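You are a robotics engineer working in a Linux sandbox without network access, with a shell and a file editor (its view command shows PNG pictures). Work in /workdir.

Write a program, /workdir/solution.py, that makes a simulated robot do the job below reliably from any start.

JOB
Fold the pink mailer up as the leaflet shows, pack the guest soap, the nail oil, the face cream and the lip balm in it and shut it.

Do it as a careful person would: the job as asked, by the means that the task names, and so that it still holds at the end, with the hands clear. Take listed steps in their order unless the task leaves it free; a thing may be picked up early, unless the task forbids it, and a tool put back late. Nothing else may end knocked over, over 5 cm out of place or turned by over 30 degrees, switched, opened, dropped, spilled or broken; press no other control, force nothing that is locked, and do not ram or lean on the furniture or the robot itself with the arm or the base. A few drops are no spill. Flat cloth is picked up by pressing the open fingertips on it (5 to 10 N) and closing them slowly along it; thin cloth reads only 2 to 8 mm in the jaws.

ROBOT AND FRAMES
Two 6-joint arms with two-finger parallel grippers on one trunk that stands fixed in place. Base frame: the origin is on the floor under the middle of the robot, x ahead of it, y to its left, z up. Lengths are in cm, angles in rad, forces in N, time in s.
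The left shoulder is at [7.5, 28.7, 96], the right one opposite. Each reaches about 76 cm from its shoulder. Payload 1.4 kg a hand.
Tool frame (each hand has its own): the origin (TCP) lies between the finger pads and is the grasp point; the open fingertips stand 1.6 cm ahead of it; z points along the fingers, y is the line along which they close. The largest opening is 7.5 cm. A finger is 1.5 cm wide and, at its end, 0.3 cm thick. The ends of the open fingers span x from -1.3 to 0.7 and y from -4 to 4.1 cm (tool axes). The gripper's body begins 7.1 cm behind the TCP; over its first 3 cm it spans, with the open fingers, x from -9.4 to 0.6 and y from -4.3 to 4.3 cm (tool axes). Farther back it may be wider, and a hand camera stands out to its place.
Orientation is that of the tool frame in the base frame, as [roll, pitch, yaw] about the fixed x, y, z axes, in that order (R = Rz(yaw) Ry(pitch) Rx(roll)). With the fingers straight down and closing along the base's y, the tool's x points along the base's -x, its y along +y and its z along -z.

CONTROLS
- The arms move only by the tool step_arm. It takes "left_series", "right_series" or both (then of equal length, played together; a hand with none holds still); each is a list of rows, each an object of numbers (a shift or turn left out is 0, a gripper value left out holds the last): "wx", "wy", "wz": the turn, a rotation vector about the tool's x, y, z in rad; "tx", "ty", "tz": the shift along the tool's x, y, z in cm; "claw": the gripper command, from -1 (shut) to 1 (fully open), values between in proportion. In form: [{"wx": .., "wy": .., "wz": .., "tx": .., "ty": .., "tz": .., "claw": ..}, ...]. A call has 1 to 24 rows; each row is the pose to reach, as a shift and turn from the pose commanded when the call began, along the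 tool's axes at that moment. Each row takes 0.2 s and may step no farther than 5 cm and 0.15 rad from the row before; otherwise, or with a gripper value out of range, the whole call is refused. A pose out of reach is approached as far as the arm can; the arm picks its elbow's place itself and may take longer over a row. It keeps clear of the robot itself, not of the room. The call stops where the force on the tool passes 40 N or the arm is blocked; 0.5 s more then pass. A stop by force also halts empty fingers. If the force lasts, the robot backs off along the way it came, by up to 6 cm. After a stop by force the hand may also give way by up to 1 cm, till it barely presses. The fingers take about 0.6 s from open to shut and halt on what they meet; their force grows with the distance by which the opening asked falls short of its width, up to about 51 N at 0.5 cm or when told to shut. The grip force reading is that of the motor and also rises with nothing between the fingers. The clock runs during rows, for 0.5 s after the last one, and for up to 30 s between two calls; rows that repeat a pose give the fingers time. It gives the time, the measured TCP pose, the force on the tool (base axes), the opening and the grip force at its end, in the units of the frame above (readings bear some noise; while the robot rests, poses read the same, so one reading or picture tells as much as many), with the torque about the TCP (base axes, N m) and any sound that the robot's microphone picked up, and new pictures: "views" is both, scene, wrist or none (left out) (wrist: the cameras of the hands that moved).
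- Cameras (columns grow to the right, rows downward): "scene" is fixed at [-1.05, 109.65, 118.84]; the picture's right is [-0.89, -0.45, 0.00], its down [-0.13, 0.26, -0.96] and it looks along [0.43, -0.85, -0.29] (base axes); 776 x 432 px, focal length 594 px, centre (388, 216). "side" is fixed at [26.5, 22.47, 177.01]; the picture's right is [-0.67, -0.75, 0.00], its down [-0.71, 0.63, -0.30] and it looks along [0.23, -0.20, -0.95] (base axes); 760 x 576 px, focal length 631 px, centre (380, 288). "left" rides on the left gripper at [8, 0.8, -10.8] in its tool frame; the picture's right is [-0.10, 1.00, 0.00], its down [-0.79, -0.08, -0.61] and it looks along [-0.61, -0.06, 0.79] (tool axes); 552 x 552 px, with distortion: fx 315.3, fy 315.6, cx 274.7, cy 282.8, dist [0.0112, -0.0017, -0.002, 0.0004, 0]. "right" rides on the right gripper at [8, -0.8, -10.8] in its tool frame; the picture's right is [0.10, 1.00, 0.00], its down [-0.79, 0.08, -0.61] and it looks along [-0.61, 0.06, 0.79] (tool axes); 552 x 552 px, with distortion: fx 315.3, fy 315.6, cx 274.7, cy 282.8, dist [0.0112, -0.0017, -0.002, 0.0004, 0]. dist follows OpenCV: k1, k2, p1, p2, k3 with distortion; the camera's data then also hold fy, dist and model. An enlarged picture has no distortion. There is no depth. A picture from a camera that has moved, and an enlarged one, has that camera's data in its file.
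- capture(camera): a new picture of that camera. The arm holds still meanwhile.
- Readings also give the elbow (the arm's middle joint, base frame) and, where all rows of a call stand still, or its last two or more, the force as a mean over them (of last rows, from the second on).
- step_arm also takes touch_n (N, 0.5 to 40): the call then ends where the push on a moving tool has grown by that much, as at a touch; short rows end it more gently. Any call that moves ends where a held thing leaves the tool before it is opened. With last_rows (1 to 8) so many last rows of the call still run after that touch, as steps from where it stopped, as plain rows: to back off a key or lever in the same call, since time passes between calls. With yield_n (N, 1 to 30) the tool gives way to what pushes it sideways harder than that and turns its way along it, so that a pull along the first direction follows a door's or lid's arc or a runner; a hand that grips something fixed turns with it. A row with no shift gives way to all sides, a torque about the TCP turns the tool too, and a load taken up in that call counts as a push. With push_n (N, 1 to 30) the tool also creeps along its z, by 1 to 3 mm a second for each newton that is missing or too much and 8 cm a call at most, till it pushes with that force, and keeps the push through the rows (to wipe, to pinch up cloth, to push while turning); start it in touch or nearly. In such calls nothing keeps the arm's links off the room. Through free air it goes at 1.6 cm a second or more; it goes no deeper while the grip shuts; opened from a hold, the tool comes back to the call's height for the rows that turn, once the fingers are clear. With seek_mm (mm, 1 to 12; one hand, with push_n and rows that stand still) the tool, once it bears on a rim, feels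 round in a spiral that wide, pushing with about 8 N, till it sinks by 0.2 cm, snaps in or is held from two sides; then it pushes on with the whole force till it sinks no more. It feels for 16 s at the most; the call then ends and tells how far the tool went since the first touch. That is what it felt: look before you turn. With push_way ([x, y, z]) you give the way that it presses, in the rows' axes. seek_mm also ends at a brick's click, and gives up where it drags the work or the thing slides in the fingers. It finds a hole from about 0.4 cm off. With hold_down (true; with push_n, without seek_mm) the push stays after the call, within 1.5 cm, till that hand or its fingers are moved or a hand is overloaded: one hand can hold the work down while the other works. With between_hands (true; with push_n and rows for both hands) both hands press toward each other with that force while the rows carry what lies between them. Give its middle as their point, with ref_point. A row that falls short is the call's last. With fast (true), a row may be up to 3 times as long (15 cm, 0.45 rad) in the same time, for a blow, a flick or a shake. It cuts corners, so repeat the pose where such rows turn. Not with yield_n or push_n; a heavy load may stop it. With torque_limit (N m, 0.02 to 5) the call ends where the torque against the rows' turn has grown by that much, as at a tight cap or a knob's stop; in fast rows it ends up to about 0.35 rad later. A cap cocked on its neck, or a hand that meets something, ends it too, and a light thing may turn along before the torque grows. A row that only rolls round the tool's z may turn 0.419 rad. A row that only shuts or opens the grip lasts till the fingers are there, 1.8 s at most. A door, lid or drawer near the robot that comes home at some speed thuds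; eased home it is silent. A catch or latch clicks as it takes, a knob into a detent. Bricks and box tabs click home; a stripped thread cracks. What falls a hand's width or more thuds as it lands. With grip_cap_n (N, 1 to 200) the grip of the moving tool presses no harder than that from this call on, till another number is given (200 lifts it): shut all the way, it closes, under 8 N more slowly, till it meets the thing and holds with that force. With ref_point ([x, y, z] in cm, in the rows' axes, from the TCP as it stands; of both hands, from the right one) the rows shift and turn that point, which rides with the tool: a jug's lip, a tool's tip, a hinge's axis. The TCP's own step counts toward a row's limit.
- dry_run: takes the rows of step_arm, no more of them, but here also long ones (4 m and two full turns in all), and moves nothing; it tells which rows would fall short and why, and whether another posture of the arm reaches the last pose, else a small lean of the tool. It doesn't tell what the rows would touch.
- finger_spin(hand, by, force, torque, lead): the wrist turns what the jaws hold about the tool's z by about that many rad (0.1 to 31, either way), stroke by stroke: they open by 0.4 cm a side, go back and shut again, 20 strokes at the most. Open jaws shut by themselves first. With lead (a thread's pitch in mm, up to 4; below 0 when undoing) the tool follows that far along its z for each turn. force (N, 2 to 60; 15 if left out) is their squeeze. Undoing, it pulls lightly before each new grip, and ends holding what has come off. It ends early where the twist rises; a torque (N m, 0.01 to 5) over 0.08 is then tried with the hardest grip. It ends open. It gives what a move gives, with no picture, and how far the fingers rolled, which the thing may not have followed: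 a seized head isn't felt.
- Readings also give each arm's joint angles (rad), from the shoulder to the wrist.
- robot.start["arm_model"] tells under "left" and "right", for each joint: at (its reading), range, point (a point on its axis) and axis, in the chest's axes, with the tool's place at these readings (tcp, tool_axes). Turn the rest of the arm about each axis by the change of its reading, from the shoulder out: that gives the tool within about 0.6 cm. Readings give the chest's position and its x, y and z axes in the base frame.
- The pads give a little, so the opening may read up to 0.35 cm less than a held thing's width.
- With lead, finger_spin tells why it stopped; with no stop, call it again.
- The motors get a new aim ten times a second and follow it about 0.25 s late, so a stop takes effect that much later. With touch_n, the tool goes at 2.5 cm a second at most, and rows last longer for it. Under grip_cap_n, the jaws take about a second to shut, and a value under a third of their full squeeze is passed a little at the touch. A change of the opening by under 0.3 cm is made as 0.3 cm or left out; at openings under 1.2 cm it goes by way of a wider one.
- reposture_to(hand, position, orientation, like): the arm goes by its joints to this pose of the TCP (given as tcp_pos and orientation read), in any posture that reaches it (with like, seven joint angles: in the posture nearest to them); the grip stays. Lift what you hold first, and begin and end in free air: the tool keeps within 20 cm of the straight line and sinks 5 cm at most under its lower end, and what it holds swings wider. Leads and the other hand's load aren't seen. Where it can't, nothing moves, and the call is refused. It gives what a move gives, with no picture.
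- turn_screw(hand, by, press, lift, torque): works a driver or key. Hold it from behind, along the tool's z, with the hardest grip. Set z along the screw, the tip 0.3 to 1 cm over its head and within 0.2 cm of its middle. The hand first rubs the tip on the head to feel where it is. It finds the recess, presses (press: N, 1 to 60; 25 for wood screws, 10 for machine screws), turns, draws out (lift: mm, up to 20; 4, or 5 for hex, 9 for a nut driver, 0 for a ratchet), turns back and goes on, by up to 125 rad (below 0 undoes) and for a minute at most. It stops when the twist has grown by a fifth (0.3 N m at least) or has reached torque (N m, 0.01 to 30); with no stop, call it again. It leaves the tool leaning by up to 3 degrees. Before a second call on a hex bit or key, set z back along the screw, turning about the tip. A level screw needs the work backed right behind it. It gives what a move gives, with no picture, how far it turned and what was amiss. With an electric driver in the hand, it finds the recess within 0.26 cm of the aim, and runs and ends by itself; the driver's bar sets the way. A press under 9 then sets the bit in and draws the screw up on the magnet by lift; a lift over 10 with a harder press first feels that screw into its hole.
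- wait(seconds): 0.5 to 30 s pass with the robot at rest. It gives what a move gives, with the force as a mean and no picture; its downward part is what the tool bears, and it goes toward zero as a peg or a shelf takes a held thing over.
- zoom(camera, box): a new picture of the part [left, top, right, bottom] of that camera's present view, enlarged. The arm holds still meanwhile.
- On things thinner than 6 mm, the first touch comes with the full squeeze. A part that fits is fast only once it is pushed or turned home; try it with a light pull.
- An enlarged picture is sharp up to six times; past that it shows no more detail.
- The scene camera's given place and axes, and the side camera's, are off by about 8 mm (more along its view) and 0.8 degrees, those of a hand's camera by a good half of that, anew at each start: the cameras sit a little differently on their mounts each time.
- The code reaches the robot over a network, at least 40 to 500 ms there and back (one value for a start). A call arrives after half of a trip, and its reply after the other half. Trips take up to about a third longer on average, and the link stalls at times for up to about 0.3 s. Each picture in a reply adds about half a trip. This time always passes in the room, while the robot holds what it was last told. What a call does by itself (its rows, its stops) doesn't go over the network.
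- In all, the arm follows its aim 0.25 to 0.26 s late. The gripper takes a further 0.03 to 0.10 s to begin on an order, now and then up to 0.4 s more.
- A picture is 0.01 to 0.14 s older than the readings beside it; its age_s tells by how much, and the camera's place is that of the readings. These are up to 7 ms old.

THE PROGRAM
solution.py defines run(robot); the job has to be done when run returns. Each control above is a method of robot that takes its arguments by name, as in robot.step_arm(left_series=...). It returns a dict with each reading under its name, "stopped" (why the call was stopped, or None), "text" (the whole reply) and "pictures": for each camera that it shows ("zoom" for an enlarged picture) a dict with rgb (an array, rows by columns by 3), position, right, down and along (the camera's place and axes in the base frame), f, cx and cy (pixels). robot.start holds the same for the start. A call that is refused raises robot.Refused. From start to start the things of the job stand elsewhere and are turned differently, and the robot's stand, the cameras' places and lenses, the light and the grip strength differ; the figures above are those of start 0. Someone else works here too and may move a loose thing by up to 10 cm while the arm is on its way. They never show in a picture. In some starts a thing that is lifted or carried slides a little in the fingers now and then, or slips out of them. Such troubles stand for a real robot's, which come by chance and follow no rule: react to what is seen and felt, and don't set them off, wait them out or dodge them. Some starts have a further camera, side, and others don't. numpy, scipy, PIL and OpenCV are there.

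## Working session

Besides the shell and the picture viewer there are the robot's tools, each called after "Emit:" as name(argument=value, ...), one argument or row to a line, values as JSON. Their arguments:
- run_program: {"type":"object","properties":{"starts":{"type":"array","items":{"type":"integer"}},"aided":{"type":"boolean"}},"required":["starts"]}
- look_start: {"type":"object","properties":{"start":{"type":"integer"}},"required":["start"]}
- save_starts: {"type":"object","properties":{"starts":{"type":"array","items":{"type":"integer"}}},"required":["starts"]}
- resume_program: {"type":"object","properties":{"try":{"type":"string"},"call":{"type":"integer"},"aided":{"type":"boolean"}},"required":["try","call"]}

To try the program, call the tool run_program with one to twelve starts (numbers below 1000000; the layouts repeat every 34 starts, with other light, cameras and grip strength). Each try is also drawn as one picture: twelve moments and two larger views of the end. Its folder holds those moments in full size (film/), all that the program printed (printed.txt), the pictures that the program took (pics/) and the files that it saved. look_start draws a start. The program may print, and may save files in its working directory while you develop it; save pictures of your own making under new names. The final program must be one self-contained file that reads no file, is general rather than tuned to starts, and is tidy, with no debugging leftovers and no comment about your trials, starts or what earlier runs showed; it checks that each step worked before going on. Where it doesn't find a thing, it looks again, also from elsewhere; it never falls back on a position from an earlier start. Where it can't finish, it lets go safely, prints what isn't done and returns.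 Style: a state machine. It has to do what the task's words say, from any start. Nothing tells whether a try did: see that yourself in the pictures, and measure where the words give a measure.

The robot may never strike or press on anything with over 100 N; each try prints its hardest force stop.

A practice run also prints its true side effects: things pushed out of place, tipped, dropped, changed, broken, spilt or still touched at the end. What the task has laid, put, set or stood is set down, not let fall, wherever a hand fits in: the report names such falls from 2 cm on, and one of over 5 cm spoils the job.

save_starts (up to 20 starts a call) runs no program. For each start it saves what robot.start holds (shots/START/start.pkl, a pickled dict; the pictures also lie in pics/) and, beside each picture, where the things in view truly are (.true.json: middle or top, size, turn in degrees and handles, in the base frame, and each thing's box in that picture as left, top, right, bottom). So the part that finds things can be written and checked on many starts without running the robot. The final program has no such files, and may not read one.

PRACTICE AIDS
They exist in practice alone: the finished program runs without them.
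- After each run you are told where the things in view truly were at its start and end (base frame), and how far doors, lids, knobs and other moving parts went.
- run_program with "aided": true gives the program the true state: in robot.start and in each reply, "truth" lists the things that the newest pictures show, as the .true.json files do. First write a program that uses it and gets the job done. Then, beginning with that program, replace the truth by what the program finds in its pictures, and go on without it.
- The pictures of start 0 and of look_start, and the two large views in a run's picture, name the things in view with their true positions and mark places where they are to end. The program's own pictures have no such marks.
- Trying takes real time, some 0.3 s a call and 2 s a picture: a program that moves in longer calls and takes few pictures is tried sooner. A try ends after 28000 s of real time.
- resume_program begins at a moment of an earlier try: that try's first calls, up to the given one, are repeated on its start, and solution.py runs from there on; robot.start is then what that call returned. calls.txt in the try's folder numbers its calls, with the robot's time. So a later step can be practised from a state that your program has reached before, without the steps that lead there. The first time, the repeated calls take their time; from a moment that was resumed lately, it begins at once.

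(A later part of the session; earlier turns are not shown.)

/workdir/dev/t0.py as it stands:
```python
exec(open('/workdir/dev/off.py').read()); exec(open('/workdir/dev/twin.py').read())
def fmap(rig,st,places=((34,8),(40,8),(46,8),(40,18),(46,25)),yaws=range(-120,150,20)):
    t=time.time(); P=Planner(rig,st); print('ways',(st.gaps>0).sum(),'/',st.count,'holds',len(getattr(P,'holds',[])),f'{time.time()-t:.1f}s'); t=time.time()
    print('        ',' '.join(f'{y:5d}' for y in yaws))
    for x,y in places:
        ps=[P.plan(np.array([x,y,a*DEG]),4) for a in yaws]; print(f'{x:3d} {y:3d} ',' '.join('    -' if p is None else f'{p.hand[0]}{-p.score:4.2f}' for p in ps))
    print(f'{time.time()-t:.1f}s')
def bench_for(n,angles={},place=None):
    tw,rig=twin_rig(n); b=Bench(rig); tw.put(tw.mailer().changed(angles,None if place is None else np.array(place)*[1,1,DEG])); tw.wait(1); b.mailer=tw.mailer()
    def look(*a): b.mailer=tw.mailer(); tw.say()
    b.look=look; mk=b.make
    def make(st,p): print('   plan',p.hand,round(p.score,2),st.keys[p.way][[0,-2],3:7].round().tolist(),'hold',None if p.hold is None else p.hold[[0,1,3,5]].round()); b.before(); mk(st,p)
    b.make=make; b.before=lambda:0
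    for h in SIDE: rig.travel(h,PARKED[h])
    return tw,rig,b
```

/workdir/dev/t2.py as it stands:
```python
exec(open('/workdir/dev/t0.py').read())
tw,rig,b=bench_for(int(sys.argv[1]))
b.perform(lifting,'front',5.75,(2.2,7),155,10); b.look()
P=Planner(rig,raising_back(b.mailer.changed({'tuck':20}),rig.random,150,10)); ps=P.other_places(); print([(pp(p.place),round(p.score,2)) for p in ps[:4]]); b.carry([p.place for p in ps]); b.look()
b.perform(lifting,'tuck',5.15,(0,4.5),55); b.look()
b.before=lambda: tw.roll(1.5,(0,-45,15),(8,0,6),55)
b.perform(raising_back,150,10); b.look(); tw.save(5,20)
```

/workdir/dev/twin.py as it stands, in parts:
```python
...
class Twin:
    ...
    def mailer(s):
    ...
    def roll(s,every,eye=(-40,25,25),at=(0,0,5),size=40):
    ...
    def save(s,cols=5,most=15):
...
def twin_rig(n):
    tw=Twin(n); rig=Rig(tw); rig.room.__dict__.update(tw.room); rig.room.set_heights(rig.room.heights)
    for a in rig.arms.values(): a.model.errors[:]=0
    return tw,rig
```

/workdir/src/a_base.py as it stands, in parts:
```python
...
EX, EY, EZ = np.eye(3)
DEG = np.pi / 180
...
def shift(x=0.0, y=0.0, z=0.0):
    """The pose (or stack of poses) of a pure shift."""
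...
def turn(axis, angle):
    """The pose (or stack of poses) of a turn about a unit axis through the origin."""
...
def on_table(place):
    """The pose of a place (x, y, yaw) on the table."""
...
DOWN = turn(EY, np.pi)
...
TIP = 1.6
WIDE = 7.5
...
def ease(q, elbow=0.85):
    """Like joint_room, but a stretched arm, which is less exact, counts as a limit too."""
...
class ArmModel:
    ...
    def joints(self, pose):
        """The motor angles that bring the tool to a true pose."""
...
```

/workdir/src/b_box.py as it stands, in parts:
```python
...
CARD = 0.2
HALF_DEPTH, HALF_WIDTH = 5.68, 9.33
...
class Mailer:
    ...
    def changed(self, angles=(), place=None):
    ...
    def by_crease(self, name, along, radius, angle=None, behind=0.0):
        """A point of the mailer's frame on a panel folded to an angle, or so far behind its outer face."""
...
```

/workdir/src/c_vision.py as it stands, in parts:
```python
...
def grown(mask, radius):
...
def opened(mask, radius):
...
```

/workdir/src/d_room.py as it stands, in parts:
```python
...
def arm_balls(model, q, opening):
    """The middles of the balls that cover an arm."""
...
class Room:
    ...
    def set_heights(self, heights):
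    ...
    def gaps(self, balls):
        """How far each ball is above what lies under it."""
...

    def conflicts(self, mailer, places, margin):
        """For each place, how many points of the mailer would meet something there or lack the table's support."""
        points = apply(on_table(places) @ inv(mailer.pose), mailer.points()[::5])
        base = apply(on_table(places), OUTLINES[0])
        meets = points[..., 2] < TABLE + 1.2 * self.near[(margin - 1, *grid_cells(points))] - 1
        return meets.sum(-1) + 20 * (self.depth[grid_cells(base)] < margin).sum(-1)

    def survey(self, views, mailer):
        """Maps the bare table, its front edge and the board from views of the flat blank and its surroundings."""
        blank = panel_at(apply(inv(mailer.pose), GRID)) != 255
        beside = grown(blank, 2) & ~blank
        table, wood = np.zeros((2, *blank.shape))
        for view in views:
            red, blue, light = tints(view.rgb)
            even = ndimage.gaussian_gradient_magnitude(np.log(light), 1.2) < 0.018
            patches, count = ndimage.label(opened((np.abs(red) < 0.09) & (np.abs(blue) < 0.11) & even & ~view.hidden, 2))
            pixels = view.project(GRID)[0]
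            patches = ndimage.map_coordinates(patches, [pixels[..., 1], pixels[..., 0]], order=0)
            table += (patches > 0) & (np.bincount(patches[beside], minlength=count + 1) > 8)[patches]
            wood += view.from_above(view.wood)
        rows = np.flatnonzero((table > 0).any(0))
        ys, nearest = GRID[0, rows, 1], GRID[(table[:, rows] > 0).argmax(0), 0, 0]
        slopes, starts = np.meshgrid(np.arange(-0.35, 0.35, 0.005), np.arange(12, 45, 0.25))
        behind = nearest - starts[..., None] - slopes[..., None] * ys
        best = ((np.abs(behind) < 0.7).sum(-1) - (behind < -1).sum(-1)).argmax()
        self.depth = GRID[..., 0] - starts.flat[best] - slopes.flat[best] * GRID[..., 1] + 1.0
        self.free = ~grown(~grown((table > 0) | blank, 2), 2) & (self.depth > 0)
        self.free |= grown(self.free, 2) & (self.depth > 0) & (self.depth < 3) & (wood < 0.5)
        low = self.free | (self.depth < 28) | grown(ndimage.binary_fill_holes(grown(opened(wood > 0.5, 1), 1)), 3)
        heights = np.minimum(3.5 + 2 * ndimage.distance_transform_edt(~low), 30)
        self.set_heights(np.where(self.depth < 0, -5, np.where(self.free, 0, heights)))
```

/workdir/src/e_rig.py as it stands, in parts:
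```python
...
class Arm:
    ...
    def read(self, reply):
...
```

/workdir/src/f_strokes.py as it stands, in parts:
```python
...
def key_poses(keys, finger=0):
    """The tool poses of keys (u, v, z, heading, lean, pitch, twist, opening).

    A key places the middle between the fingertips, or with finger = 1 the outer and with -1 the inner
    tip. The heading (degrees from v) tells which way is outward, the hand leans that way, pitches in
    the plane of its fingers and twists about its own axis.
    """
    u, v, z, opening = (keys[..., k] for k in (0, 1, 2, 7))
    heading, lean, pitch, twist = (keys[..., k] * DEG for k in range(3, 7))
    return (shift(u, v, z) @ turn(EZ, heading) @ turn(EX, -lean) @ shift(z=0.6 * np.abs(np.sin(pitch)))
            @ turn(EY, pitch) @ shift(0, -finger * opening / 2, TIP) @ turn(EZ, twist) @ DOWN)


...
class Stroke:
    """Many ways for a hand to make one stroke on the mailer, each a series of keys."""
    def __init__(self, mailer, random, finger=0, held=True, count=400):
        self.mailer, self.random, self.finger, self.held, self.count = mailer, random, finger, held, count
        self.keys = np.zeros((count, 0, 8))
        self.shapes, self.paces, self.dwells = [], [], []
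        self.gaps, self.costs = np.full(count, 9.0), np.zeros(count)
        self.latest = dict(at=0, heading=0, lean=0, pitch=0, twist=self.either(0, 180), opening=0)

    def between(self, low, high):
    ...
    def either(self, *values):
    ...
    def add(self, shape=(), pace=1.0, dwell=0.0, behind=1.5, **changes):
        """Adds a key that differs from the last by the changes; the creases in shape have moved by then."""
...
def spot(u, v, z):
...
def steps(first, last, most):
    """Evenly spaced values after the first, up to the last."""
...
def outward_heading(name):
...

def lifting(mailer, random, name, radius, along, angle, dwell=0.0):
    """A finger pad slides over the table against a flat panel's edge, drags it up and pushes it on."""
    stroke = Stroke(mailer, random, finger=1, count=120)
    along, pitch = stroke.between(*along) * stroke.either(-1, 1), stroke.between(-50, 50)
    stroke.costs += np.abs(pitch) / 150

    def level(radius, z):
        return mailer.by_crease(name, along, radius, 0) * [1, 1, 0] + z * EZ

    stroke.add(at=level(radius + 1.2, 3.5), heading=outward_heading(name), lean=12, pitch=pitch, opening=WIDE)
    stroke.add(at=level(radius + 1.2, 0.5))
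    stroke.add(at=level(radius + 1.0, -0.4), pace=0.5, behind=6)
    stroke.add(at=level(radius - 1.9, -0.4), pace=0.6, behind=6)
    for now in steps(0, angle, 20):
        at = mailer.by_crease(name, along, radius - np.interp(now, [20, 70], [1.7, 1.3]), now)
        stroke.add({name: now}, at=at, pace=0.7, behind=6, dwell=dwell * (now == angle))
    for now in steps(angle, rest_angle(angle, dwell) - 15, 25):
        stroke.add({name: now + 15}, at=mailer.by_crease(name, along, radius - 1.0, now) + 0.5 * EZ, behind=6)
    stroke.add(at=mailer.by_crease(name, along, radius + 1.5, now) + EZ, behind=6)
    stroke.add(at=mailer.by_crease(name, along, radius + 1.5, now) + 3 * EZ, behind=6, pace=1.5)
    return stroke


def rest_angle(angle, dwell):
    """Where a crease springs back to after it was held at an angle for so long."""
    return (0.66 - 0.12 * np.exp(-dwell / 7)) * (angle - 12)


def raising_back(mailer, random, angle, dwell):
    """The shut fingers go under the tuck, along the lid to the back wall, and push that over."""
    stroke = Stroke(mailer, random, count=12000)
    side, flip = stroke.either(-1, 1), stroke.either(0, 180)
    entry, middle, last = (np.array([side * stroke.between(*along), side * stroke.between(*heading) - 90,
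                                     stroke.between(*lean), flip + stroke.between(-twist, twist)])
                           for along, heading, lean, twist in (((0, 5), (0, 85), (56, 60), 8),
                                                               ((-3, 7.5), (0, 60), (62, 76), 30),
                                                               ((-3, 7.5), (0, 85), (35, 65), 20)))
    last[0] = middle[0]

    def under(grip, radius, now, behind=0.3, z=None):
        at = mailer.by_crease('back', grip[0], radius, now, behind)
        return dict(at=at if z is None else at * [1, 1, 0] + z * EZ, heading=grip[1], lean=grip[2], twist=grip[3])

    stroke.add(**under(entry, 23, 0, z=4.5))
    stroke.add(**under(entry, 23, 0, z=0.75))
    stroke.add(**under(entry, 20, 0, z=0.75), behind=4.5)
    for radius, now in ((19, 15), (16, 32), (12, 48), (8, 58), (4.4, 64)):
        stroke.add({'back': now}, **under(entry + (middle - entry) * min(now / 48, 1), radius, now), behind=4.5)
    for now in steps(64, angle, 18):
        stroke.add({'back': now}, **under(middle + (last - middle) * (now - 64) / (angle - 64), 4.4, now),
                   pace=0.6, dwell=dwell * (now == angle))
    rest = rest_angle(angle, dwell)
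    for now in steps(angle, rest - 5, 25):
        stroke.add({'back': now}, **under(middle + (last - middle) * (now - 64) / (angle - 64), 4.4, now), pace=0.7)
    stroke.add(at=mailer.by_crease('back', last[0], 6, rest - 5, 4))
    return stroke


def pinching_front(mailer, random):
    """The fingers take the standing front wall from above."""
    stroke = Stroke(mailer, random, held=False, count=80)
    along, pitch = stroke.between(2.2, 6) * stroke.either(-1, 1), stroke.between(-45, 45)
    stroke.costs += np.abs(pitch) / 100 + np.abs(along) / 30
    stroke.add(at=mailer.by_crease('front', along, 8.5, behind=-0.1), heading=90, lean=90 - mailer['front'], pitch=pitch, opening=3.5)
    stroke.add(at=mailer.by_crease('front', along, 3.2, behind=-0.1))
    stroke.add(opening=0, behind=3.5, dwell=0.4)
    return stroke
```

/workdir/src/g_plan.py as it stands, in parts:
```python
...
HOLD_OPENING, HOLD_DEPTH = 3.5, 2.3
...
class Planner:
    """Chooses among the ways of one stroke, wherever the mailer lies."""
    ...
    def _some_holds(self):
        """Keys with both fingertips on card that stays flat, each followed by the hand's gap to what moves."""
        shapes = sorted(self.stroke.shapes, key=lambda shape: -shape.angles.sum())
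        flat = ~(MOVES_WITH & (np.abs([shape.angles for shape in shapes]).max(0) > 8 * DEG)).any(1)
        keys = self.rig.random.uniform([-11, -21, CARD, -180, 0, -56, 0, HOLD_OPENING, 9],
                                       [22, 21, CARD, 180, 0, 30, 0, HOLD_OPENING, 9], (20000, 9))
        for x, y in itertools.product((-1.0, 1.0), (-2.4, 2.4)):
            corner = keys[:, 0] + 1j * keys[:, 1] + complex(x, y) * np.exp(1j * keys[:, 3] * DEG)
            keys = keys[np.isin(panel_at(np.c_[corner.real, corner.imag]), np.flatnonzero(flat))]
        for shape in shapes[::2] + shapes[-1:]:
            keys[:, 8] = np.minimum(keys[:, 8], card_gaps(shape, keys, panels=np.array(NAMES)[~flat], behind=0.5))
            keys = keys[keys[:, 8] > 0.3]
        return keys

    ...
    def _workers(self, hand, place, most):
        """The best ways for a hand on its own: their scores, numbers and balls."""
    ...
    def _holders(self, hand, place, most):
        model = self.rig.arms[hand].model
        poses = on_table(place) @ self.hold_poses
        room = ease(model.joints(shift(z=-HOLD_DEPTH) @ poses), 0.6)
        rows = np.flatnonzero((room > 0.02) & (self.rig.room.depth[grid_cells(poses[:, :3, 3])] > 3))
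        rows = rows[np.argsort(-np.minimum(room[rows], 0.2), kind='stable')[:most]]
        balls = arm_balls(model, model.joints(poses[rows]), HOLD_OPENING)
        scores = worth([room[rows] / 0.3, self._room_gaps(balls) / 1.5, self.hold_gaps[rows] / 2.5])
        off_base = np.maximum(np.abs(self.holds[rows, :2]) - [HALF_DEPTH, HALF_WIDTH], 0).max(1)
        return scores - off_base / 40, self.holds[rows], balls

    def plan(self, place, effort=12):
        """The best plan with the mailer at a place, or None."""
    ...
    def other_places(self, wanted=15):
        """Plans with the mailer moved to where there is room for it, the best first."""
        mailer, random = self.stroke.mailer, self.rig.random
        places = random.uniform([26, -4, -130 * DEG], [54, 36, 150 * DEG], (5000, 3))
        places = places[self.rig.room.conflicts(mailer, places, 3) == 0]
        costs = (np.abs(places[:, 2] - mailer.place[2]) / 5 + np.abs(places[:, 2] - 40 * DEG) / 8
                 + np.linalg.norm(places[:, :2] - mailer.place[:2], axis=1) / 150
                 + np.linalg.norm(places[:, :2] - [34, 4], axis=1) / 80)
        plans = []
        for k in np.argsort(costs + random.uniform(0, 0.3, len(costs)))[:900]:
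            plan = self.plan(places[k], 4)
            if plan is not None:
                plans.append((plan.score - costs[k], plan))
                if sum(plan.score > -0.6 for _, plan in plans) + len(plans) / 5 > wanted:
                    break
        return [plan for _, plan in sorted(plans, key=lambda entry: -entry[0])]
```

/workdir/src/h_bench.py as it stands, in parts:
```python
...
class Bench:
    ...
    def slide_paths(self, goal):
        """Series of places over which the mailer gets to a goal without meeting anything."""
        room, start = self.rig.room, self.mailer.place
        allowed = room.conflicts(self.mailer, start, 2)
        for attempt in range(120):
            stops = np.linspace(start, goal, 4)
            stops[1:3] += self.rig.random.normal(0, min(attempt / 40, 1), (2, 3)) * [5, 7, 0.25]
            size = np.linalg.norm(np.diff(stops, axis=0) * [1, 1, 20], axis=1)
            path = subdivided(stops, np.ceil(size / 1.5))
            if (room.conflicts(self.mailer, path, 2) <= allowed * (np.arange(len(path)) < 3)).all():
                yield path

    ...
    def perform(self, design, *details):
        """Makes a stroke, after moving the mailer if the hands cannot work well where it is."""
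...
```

View /workdir/pics/sheet.png

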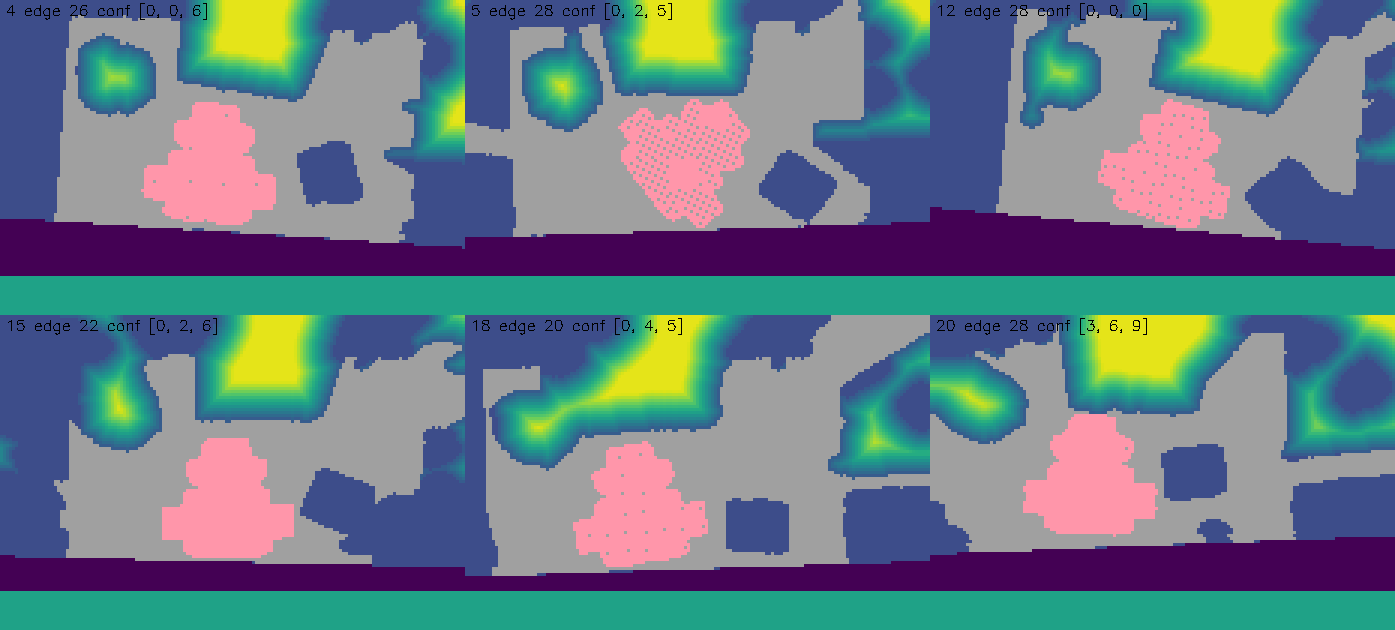

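```bash
cd /workdir && python - <<'EOF'
s=open('/workdir/src/h_bench.py').read()
s=s.replace('''        for attempt in range(120):
            stops = np.linspace(start, goal, 4)
            stops[1:3] += self.rig.random.normal(0, min(attempt / 40, 1), (2, 3)) * [5, 7, 0.25]
''','''        for attempt in range(200):
            stops = start + np.r_[0, np.sort(self.rig.random.random(2)), 1][:, None] * (goal - start)
            stops[1:3] += self.rig.random.normal([-5, 3, 0], [4, 6, 0.1], (2, 3)) * min(attempt / 30, 1)
''')
open('/workdir/src/h_bench.py','w').write(s)
EOF
cat > dev/t1.py <<'EOF'
exec(open('/workdir/dev/t0.py').read())
tw,rig=twin_rig(4); m=tw.mailer(); R=rig.random
m=m.changed({'front':88})
st=raising_back(m.changed({'tuck':20}),R,150,10); P=Planner(rig,st)
h=P.holds
for v in range(9,21): 
    k=(np.abs(h[:,1])>=v)&(np.abs(h[:,1])<v+1)
    if k.any(): print(v,k.sum(),h[k][P.hold_gaps[k].argmax()][[0,1,3,5]],P.hold_gaps[k].max().round(1))
for pl in ((46,12,60),(48,12,75),(48,12,90),(48,12,105)):
    pl=np.array(pl)*[1,1,DEG]; s,hh,b=P._holders('right',pl,300); w=P._workers('left',pl,12); p=P.plan(pl)
    print(pl,len(s),s.max() if len(s) else 0,hh[s.argmax()][[0,1,3,5]] if len(s) else 0,len(w),w[0][0] if w else 0,p and p.score)
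EOF
python dev/t1.py; time python dev/t2.py 4
```

```text
10 1 [ -2.19 -10.85 -76.28  29.69] 0.3
11 6 [ -2.37 -12.   -75.99  28.13] 1.0
12 21 [ -1.33 -12.82 -84.21  27.95] 1.3
13 42 [ -2.61 -13.79 -67.73  23.77] 1.9
14 106 [ -2.27 -14.   -70.27  24.96] 2.0
15 222 [ -2.34 -15.68 -64.8   22.83] 2.4
16 411 [-2.61 16.76 58.01 20.27] 2.6
17 659 [-2.23 17.78 43.66 19.87] 2.9
18 1282 [ -2.36 -18.82 -35.86   7.32] 3.2
19 337 [ -1.9  -19.14 -44.02  16.88] 3.3
20 38 [  2.07 -20.13  89.93 -37.78] 3.7
[46.   12.    1.05] 53 -0.867320017440856 [  3.07  18.27 -17.74 -33.86] 12 -0.15094487860513123 -1.1465616050276228
[48.   12.    1.31] 179 -0.6686336174139145 [  2.83  14.98 -77.13 -45.3 ] 12 -0.15094487860513123 -1.2105986083270404
[48.   12.    1.57] 219 -0.6181857951787615 [-0.72 17.54 25.09 -4.69] 12 -0.11527099702642665 -0.9300054464898196
[48.   12.    1.83] 300 -0.5117375380918019 [  -3.     15.09 -104.42  -47.64] 12 -0.08455022190193212 -0.596287759993734
   plan left -0.39 [[90.0, 12.0, 48.0, 180.0], [90.0, 12.0, 48.0, 180.0]] hold [  4.  -8. 111. -33.]
  40.6  (42.60 14.77 -6.4) tilt 0 front=86
[('(51.54 15.10 122.1)', np.float64(-0.28)), ('(52.28 17.95 119.5)', np.float64(-0.29)), ('(51.56 18.93 123.1)', np.float64(-0.28)), ('(50.44 20.06 130.5)', np.float64(-0.3))]Traceback (most recent call last):
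  File "/workdir/dev/t2.py", line 4, in <module>
    P=Planner(rig,raising_back(b.mailer.changed({'tuck':20}),rig.random,150,10)); ps=P.other_places(); print([(pp(p.place),round(p.score,2)) for p in ps[:4]]); b.carry([p.place for p in ps]); b.look()
                                                                                                                                                                ~~~~~~~^^^^^^^^^^^^^^^^^^^^^^^
  File "<string>", line 91, in carry
Trouble: the mailer cannot be carried to a better place

real	0m20.571s
user	0m20.333s
sys	0m0.499s
```

```bash
cd /workdir && sed -i 's#scores = worth(\[room\[rows\] / 0.3, self._room_gaps(balls) / 1.5, self.hold_gaps\[rows\] / 2.5\])#scores = worth([room[rows] / 0.2, self._room_gaps(balls) / 1.5, self.hold_gaps[rows] / 2.0])#; s#off_base / 40#off_base / 80#' src/g_plan.py && cat > dev/t1.py <<'EOF'
exec(open('/workdir/dev/t0.py').read())
tw,rig,b=bench_for(4,{'front':86})
for g in ((51,15,120),(48,12,90),(46,12,60)):
    ps=list(b.slide_paths(np.array(g)*[1,1,DEG])); print(len(ps))
st=pinching_front(b.mailer,rig.random); print((st.gaps>0).sum())
ways=np.flatnonzero(st.gaps>0); grips=key_poses(st.keys[ways]); places=on_table(ps[0])
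q=rig.arms['left'].model.joints(places[::3]@grips[:,-1:]); print(ease(q).min(1)); g=rig.room.gaps(arm_balls(rig.arms['left'].model,q,0)); print(g.min((1,2)))
EOF
python dev/t1.py
```

```text
0
0
0
58Traceback (most recent call last):
  File "/workdir/dev/t1.py", line 6, in <module>
    ways=np.flatnonzero(st.gaps>0); grips=key_poses(st.keys[ways]); places=on_table(ps[0])
                                                                                    ~~^^^
IndexError: list index out of range
```

```bash
cd /workdir && sed -i 's#def conflicts(self, mailer, places, margin):#def conflicts(self, mailer, places, margin=2, overhang=4.0):#; s#(self.depth\[grid_cells(base)\] < margin)#(self.depth[grid_cells(base)] < -overhang)#' src/d_room.py && sed -i 's#conflicts(mailer, places, 3)#conflicts(mailer, places, 3, 0.0)#' src/g_plan.py && sed -i 's#conflicts(self.mailer, start, 2)#conflicts(self.mailer, start)#; s#conflicts(self.mailer, path, 2) <= allowed \* (np.arange(len(path)) < 3)#conflicts(self.mailer, path) <= (allowed + 2) * (np.arange(len(path)) < 3)#' src/h_bench.py && python dev/t1.py | head -4;  time python dev/t2.py 4
```

```text
0
0
0
58
   plan left -0.37 [[90.0, 12.0, 9.0, 180.0], [90.0, 12.0, 9.0, 180.0]] hold [ 16. -11.  68. -36.]
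  40.2  (42.80 14.75 -4.8) tilt 0 front=23
[('(51.54 15.10 122.1)', np.float64(-0.13)), ('(52.28 17.95 119.5)', np.float64(-0.14)), ('(51.56 18.93 123.1)', np.float64(-0.13)), ('(50.44 20.06 130.5)', np.float64(-0.15))]Traceback (most recent call last):
  File "/workdir/dev/t1.py", line 6, in <module>
    ways=np.flatnonzero(st.gaps>0); grips=key_poses(st.keys[ways]); places=on_table(ps[0])
                                                                                    ~~^^^
IndexError: list index out of range
Traceback (most recent call last):
  File "/workdir/dev/t2.py", line 4, in <module>
    P=Planner(rig,raising_back(b.mailer.changed({'tuck':20}),rig.random,150,10)); ps=P.other_places(); print([(pp(p.place),round(p.score,2)) for p in ps[:4]]); b.carry([p.place for p in ps]); b.look()
                                                                                                                                                                ~~~~~~~^^^^^^^^^^^^^^^^^^^^^^^
  File "<string>", line 91, in carry
Trouble: the mailer cannot be carried to a better place

real	0m13.959s
user	0m15.593s
sys	0m0.539s
```

```bash
cd /workdir && cat > dev/t1.py <<'EOF'
exec(open('/workdir/dev/t0.py').read())
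tw,rig,b=bench_for(4)
for y in (14,20):
  for x in (34,37,40,43,46): print(x,y,rig.room.conflicts(b.mailer,np.array([(x,y,a*DEG) for a in range(-10,130,10)])))
b.before=lambda: tw.roll(.7,(-5,35,6),(-3,0,4),30)
b.perform(lifting,'front',5.75,(2.2,7),155,1); b.look(); tw.film=tw.film[-22:]; tw.save(5,20)
EOF
python dev/t1.py
```

```text
34 14 [17 14 12 11 12 13 32 36 39 16 21 22 40 41]
37 14 [16 16 14 11 10 11 10 10 12 17 18 17 15 12]
40 14 [10  9  7  9 12  9 10 10  8 16 18 20 16 13]
43 14 [ 0  0  0  4  6  9 12 11  7 11 12 15 15 14]
46 14 [ 5  4  4  0  0  1  5  6  8  6  7  8  7 10]
34 20 [14 16 12 13 31  5 26 27 32 11 17 37 37 42]
37 20 [ 9 13 14  8  6  8  7  9  9  7  9  8 12 13]
40 20 [ 8  6  7  6  7  8 10  7  8  8  7  6 11 14]
43 20 [ 0  0  0  0  3  6  5  9 13 10  6  7 10 16]
46 20 [0 0 1 3 6 6 6 3 5 7 8 8 8 6]
   plan left -0.37 [[90.0, 12.0, 9.0, 180.0], [90.0, 12.0, 9.0, 180.0]] hold [ 16. -11.  68. -36.]
  30.2  (42.80 14.75 -4.7) tilt 0 front=23
```

View /workdir/pics/sheet.png

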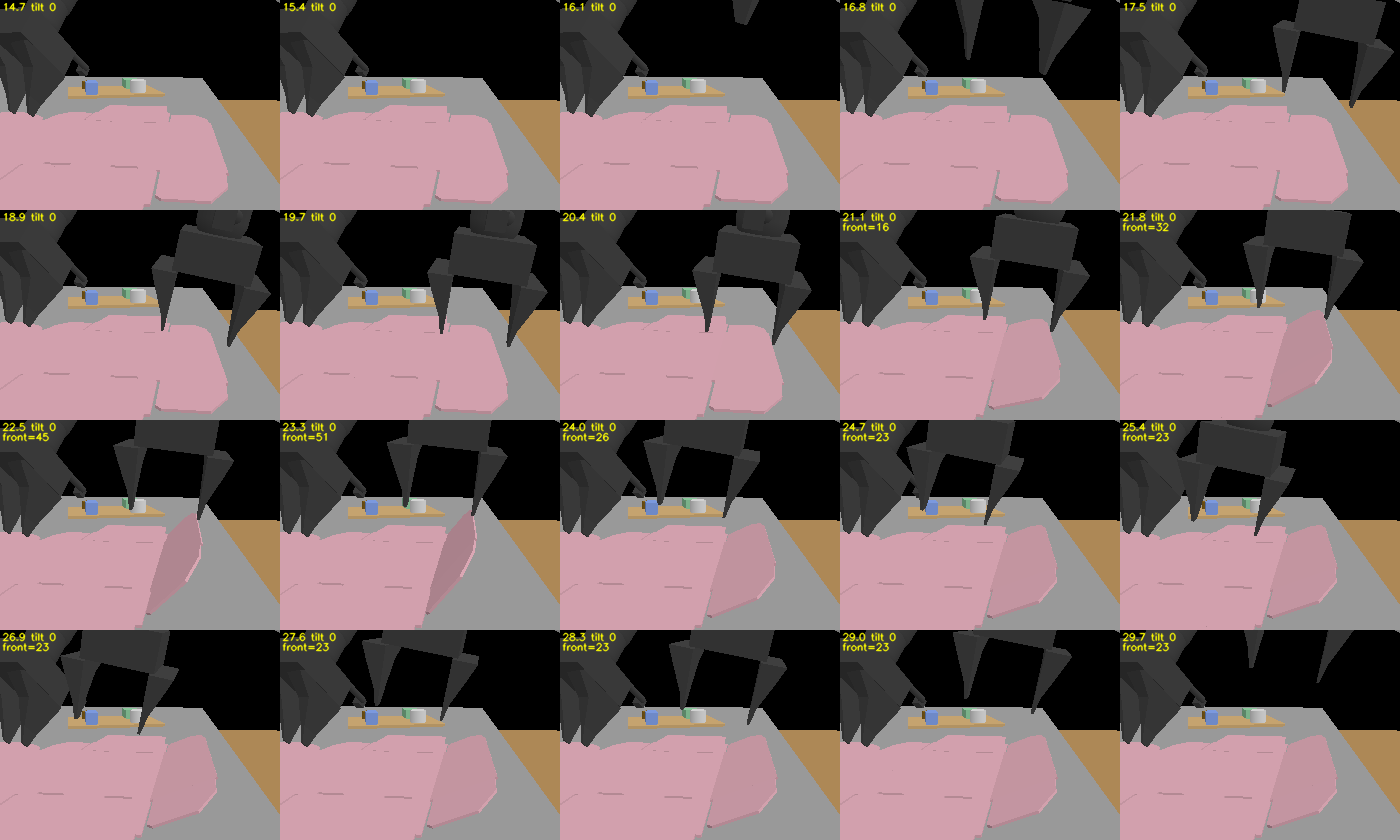

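```bash
cd /workdir && python - <<'EOF'
s=open('/workdir/src/d_room.py').read()
s=s.replace("self.free |= grown(self.free, 2) & (self.depth > 0) & (self.depth < 3) & (wood < 0.5)","self.free |= grown(self.free, 4) & (self.depth >= 0) & (self.depth < 5) & ~grown(opened((wood > 0.5) & (self.depth > 3), 2), 2)")
open('/workdir/src/d_room.py','w').write(s)
s=open('/workdir/dev/twin.py').read()
s=s.replace("rig.room.set_heights(rig.room.heights)","r=rig.room; r.free|=grown(r.free,4)&(r.depth>=0)&(r.depth<5); r.set_heights(np.where(r.free,0,r.heights))")
open('/workdir/dev/twin.py','w').write(s)
s=open('/workdir/src/f_strokes.py').read()
a=s.index('    for now in steps(0, angle, 20):'); b=s.index('def rest_angle')
s=s[:a]+'''    for now in (16, 32, 48):
        edge = radius * np.exp(1j * now * DEG)
        stroke.add({name: now}, at=level(edge.real - 1.6, edge.imag - 0.5 - now / 60), pace=0.6, behind=6)
    stroke.add({name: rest_angle(48, 0)}, at=level(radius + 0.5, edge.imag - 1), behind=6)
    if angle:
        stroke.add(at=level(radius + 0.7, 0.4), behind=6)
        stroke.add(at=level(radius - 1.3, 0.6), behind=6)
        for now in steps(20, angle, 20):
            stroke.add({name: now}, at=mailer.by_crease(name, along, radius - 1.3, now), pace=0.7, behind=6,
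                       dwell=dwell * (now == angle))
        for now in steps(angle, rest_angle(angle, dwell) - 15, 25):
            stroke.add({name: now + 15}, at=mailer.by_crease(name, along, radius - 1.0, now), behind=6)
    stroke.add(at=stroke.latest['at'] + 4 * EZ, behind=6, pace=1.5)
    return stroke


'''+s[b:]
s=s.replace("def lifting(mailer, random, name, radius, along, angle, dwell=0.0):","def lifting(mailer, random, name, radius, along, angle=0, dwell=0.0):")
open('/workdir/src/f_strokes.py','w').write(s)
EOF
sed -i "s/(0,4.5),55)/(0,4.5))/" dev/t2.py; time python dev/t2.py 4
```

```text
   plan left -0.0 [[90.0, 12.0, 0.0, 0.0], [90.0, 12.0, 0.0, 0.0]] hold [  2.  -9. 118. -40.]
  41.8  (42.69 14.67 -6.9) tilt 0 front=84
[('(40.89 3.93 57.9)', np.float64(-0.46)), ('(38.74 17.48 -38.5)', np.float64(-0.4)), ('(39.91 6.21 55.0)', np.float64(-0.53)), ('(37.37 3.09 71.7)', np.float64(-0.45))]
  64.8  (40.92 3.89 57.7) tilt 0 front=84
   plan left -0.1 [[-90.0, 12.0, -15.0, 0.0], [-90.0, 12.0, -15.0, 0.0]] hold [  3.   5. -41. -14.]
  85.7  (40.93 3.90 57.7) tilt 0 front=84 tuck=15
   plan left -0.44 [[-7.0, 59.0, 0.0, -4.0], [-53.0, 63.0, 0.0, 8.0]] hold [ -3. -19. -13. -16.]
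 120.4  (41.55 4.74 55.9) tilt 0 front=84 lid=88 tuck=98
real	0m33.933s
user	0m36.481s
sys	0m1.039s
```

View /workdir/pics/sheet.png

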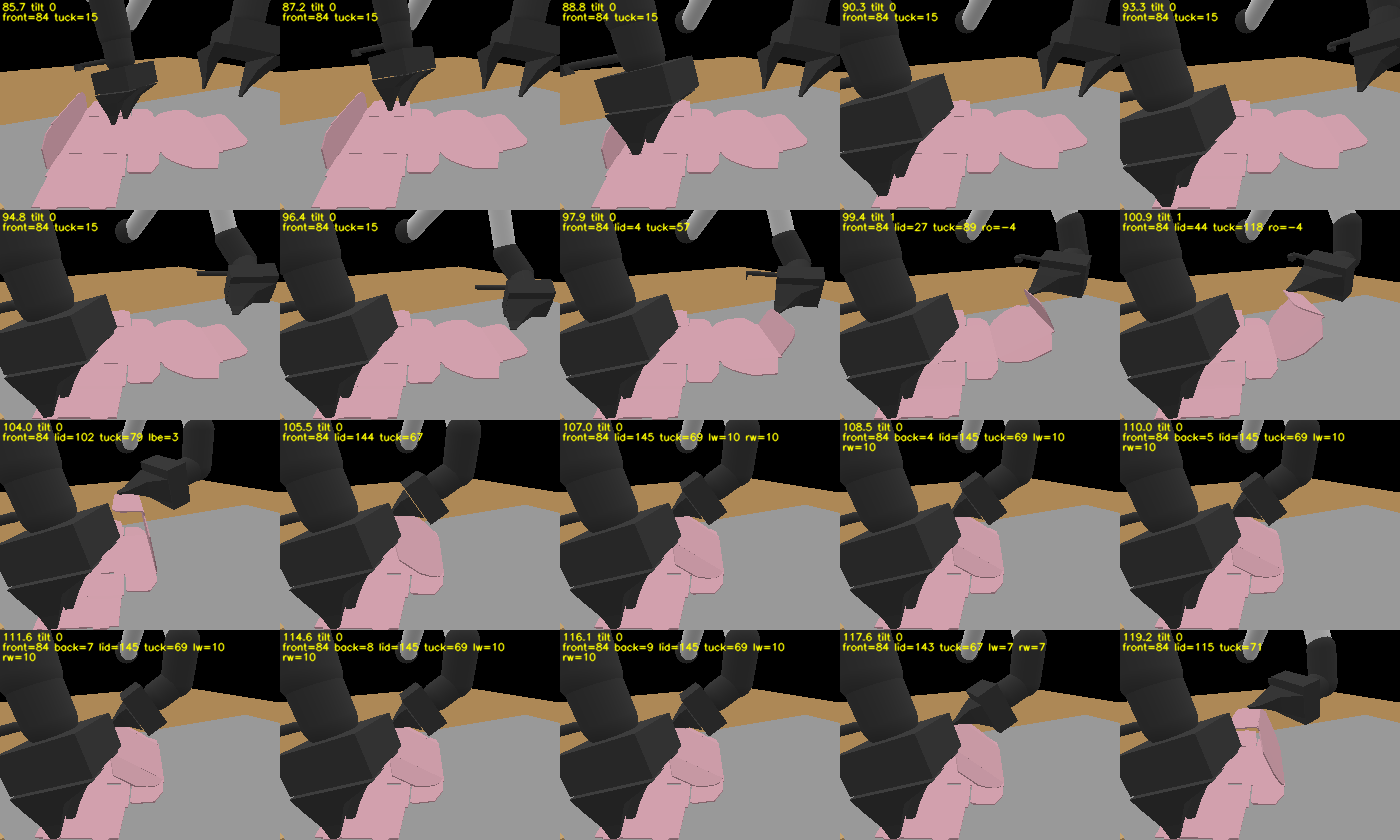

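```bash
cd /workdir && python - <<'EOF'
s=open('/workdir/src/f_strokes.py').read()
s=s.replace('''    return (shift(u, v, z) @ turn(EZ, heading) @ turn(EX, -lean) @ shift(z=0.6 * np.abs(np.sin(pitch)))
            @ turn(EY, pitch) @ shift(0, -finger * opening / 2, TIP) @ turn(EZ, twist) @ DOWN)
''','''    return (shift(u, v, z) @ turn(EZ, heading) @ turn(EX, -lean) @ turn(EY, pitch)
            @ shift(0, -finger * opening / 2, TIP) @ turn(EZ, twist) @ DOWN)


def corner_drop(pitch):
    """How much lower than its middle the corner of a pitched fingertip is."""
    return 0.6 * np.abs(np.sin(pitch * DEG))
''')
a=s.index('def lifting'); b=s.index('def pinching_front')
s=s[:a]+'''def rest_angle(angle, dwell):
    """Where a crease springs back to after it was held at an angle for so long."""
    return (0.66 - 0.12 * np.exp(-dwell / 7)) * (angle - 12)


def prising(mailer, random, name, radius, along, angle):
    """A finger's pad drags a flat panel's edge off the table, goes under it and pushes it to an angle."""
    stroke = Stroke(mailer, random, finger=1, count=200)
    along, pitch = stroke.between(*along) * stroke.either(-1, 1), stroke.between(-50, 50)
    stroke.costs += np.abs(pitch) / 150

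    def level(radius, z):
        return mailer.by_crease(name, along, radius, 0) * [1, 1, 0] + spot(0, 0, z + corner_drop(pitch))

    stroke.add(at=level(radius + 1.2, 3.5), heading=outward_heading(name), lean=12, pitch=pitch, opening=WIDE)
    if mailer[name] < 12:
        stroke.add(at=level(radius + 1.2, 0.5))
        stroke.add(at=level(radius + 1.0, -0.4), pace=0.5, behind=6)
        stroke.add(at=level(radius - 1.9, -0.4), pace=0.6, behind=6)
        for now in (16, 32, 48):
            edge = radius * np.exp(1j * now * DEG)
            stroke.add({name: now}, at=level(edge.real - 1.6, edge.imag - 0.5 - now / 60), pace=0.6, behind=6)
        stroke.add({name: rest_angle(48, 0)}, at=level(radius + 0.5, edge.imag - 1), behind=6)
    stroke.add(at=level(radius + 0.7, 0.3), behind=6)
    stroke.add(at=level(radius - 1.5, 0.5), behind=6)
    for now in steps(20, angle, 20):
        stroke.add({name: now}, at=mailer.by_crease(name, along, radius - 1.5, now) + spot(0, 0, corner_drop(pitch)),
                   pace=0.7, behind=6)
    return stroke, along, spot(0, 0, corner_drop(pitch))


def raising_front(mailer, random, angle, dwell):
    stroke, along, raised = prising(mailer, random, 'front', 5.75, (2.2, 7), angle)
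    stroke.add(dwell=dwell, behind=6)
    for now in steps(angle, rest_angle(angle, dwell) - 15, 25):
        stroke.add({'front': now + 15}, at=mailer.by_crease('front', along, 4.3, now) + raised, behind=6)
    stroke.add(at=stroke.latest['at'] + 4.5 * EZ, behind=6, pace=1.5)
    return stroke


def raising_back(mailer, random, angle=100, dwell=10):
    """The fingers pinch the tuck and pull lid and back wall up, taut so that the crease between them stays straight."""
    stroke, along, _ = prising(mailer, random, 'tuck', 5.15, (0, 4), 75)
    stroke.hold_area = ((-1.5, -6.5), (HALF_DEPTH, 6.5))

    def on_tuck(now, taut, lean, radius=2.6):
        at = mailer.by_crease('back', along, 16.62 + taut, now, -CARD / 2)
        return dict(shape={'back': now, 'tuck': 90 - lean - now}, lean=lean, behind=4.5,
                    at=at + radius * spot(np.sin(lean * DEG), 0, np.cos(lean * DEG)))

    stroke.add(**on_tuck(0, 0.1, 15))
    stroke.add(opening=0, dwell=0.4, behind=4.5)
    stroke.add(**on_tuck(1, 0.7, 15))
    for now in steps(0, angle, 12):
        stroke.add(**on_tuck(now, 1.0, min(15, 90 - now)), pace=1.5, dwell=dwell * (now == angle))
    for now in steps(angle, rest_angle(angle, dwell), 15):
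        stroke.add(**on_tuck(now, 0.3, min(15, 90 - now)), pace=1.5)
    stroke.add(**on_tuck(now - 6, 0, 15), opening=4)
    stroke.add(**on_tuck(now - 6, 0, 15, 8))
    return stroke


def pushing(mailer, random, name, radius, along, angle, dwell):
    """The tip of the shut fingers pushes a panel to an angle and lets it spring back."""
    stroke = Stroke(mailer, random, count=30000)
    along, start = stroke.between(*along), mailer[name]
    way = np.sign(angle - start)
    rest = max(rest_angle(angle, dwell), start) if way > 0 else start
    first = np.array([stroke.between(-80, 80), stroke.between(-80, 80), stroke.between(-180, 180)])
    change = random.normal(0, abs(angle - start) / 4, first.shape)
    stroke.costs += np.linalg.norm(change, axis=0) / 400

    def touching(now, gap=0.0, drawn=0.0):
        lean, pitch, twist = first + change * (now - start) / (angle - start)
        axes = (turn(EX, -lean * DEG) @ turn(EY, pitch * DEG) @ turn(EZ, twist * DEG))[:, :3, :3]
        middle = mailer.by_crease(name, along, radius, now, -CARD / 2)
        normal = (mailer.by_crease(name, along, radius, now, way - CARD / 2) - middle)[0]
        offset = gap + CARD / 2 + np.abs(normal @ axes) @ [0.6, 0.3, 0]
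        return dict(shape={name: now}, at=middle + np.outer(offset, normal) + drawn * axes[..., 2],
                    lean=lean, pitch=pitch, twist=twist)

    stroke.add(**touching(start, 1.2, 5))
    stroke.add(**touching(start, 1.2))
    for now in np.r_[start, steps(start, angle, 20)]:
        stroke.add(**touching(now), pace=0.6, dwell=dwell * (now == angle))
    for now in steps(angle, rest, 25):
        stroke.add(**touching(now), pace=0.7)
    stroke.add(**touching(rest, 1.2))
    stroke.add(**touching(rest, 1.2, 5))
    return stroke


'''+s[b:]
s=s.replace("        self.keys = np.zeros((count, 0, 8))\n","        self.hold_area = ((-11, -21), (22, 21))\n        self.keys = np.zeros((count, 0, 8))\n")
open('/workdir/src/f_strokes.py','w').write(s)
s=open('/workdir/src/g_plan.py').read()
s=s.replace('''        keys = self.rig.random.uniform([-11, -21, CARD, -180, 0, -56, 0, HOLD_OPENING, 9],
                                       [22, 21, CARD, 180, 0, 30, 0, HOLD_OPENING, 9], (20000, 9))
''','''        low, high = self.stroke.hold_area
        keys = self.rig.random.uniform([*low, 0, -180, 0, -56, 0, HOLD_OPENING, 9],
                                       [*high, 0, 180, 0, 30, 0, HOLD_OPENING, 9], (20000, 9))
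        keys[:, 2] = CARD + corner_drop(keys[:, 5])
''')
open('/workdir/src/g_plan.py','w').write(s)
EOF
cat > dev/t2.py <<'EOF'
exec(open('/workdir/dev/t0.py').read())
tw,rig,b=bench_for(int(sys.argv[1]))
b.perform(raising_front,158,10); b.look()
b.before=lambda: tw.roll(3,(0,45,15),(8,0,8),55)
b.perform(raising_back); b.look()
b.perform(pushing,'back',4.4,(-8,8),150,10); b.look(); tw.save(5,20)
EOF
time python dev/t2.py 4
```

```text
   plan left -0.01 [[90.0, 12.0, 1.0, 0.0], [90.0, 12.0, 1.0, 0.0]] hold [  5.  -9. 117. -38.]
  42.0  (42.93 14.82 -8.4) tilt 0 front=84
  64.8  (40.74 11.71 52.0) tilt 0 front=84
   plan left -0.56 [[-90.0, 12.0, -29.0, 0.0], [-90.0, 15.0, -29.0, 0.0]] hold [  0.  -4.   2. -45.]
 111.4  (41.06 12.47 52.6) tilt 0 front=84 back=39 tuck=17Traceback (most recent call last):
  File "/workdir/dev/t2.py", line 6, in <module>
    b.perform(pushing,'back',4.4,(-8,8),150,10); b.look(); tw.save(5,20)
    ~~~~~~~~~^^^^^^^^^^^^^^^^^^^^^^^^^^^^^^^^^^
  File "<string>", line 107, in perform
Trouble: the hands cannot get at the mailer

real	0m56.326s
user	1m8.822s
sys	0m3.458s
```

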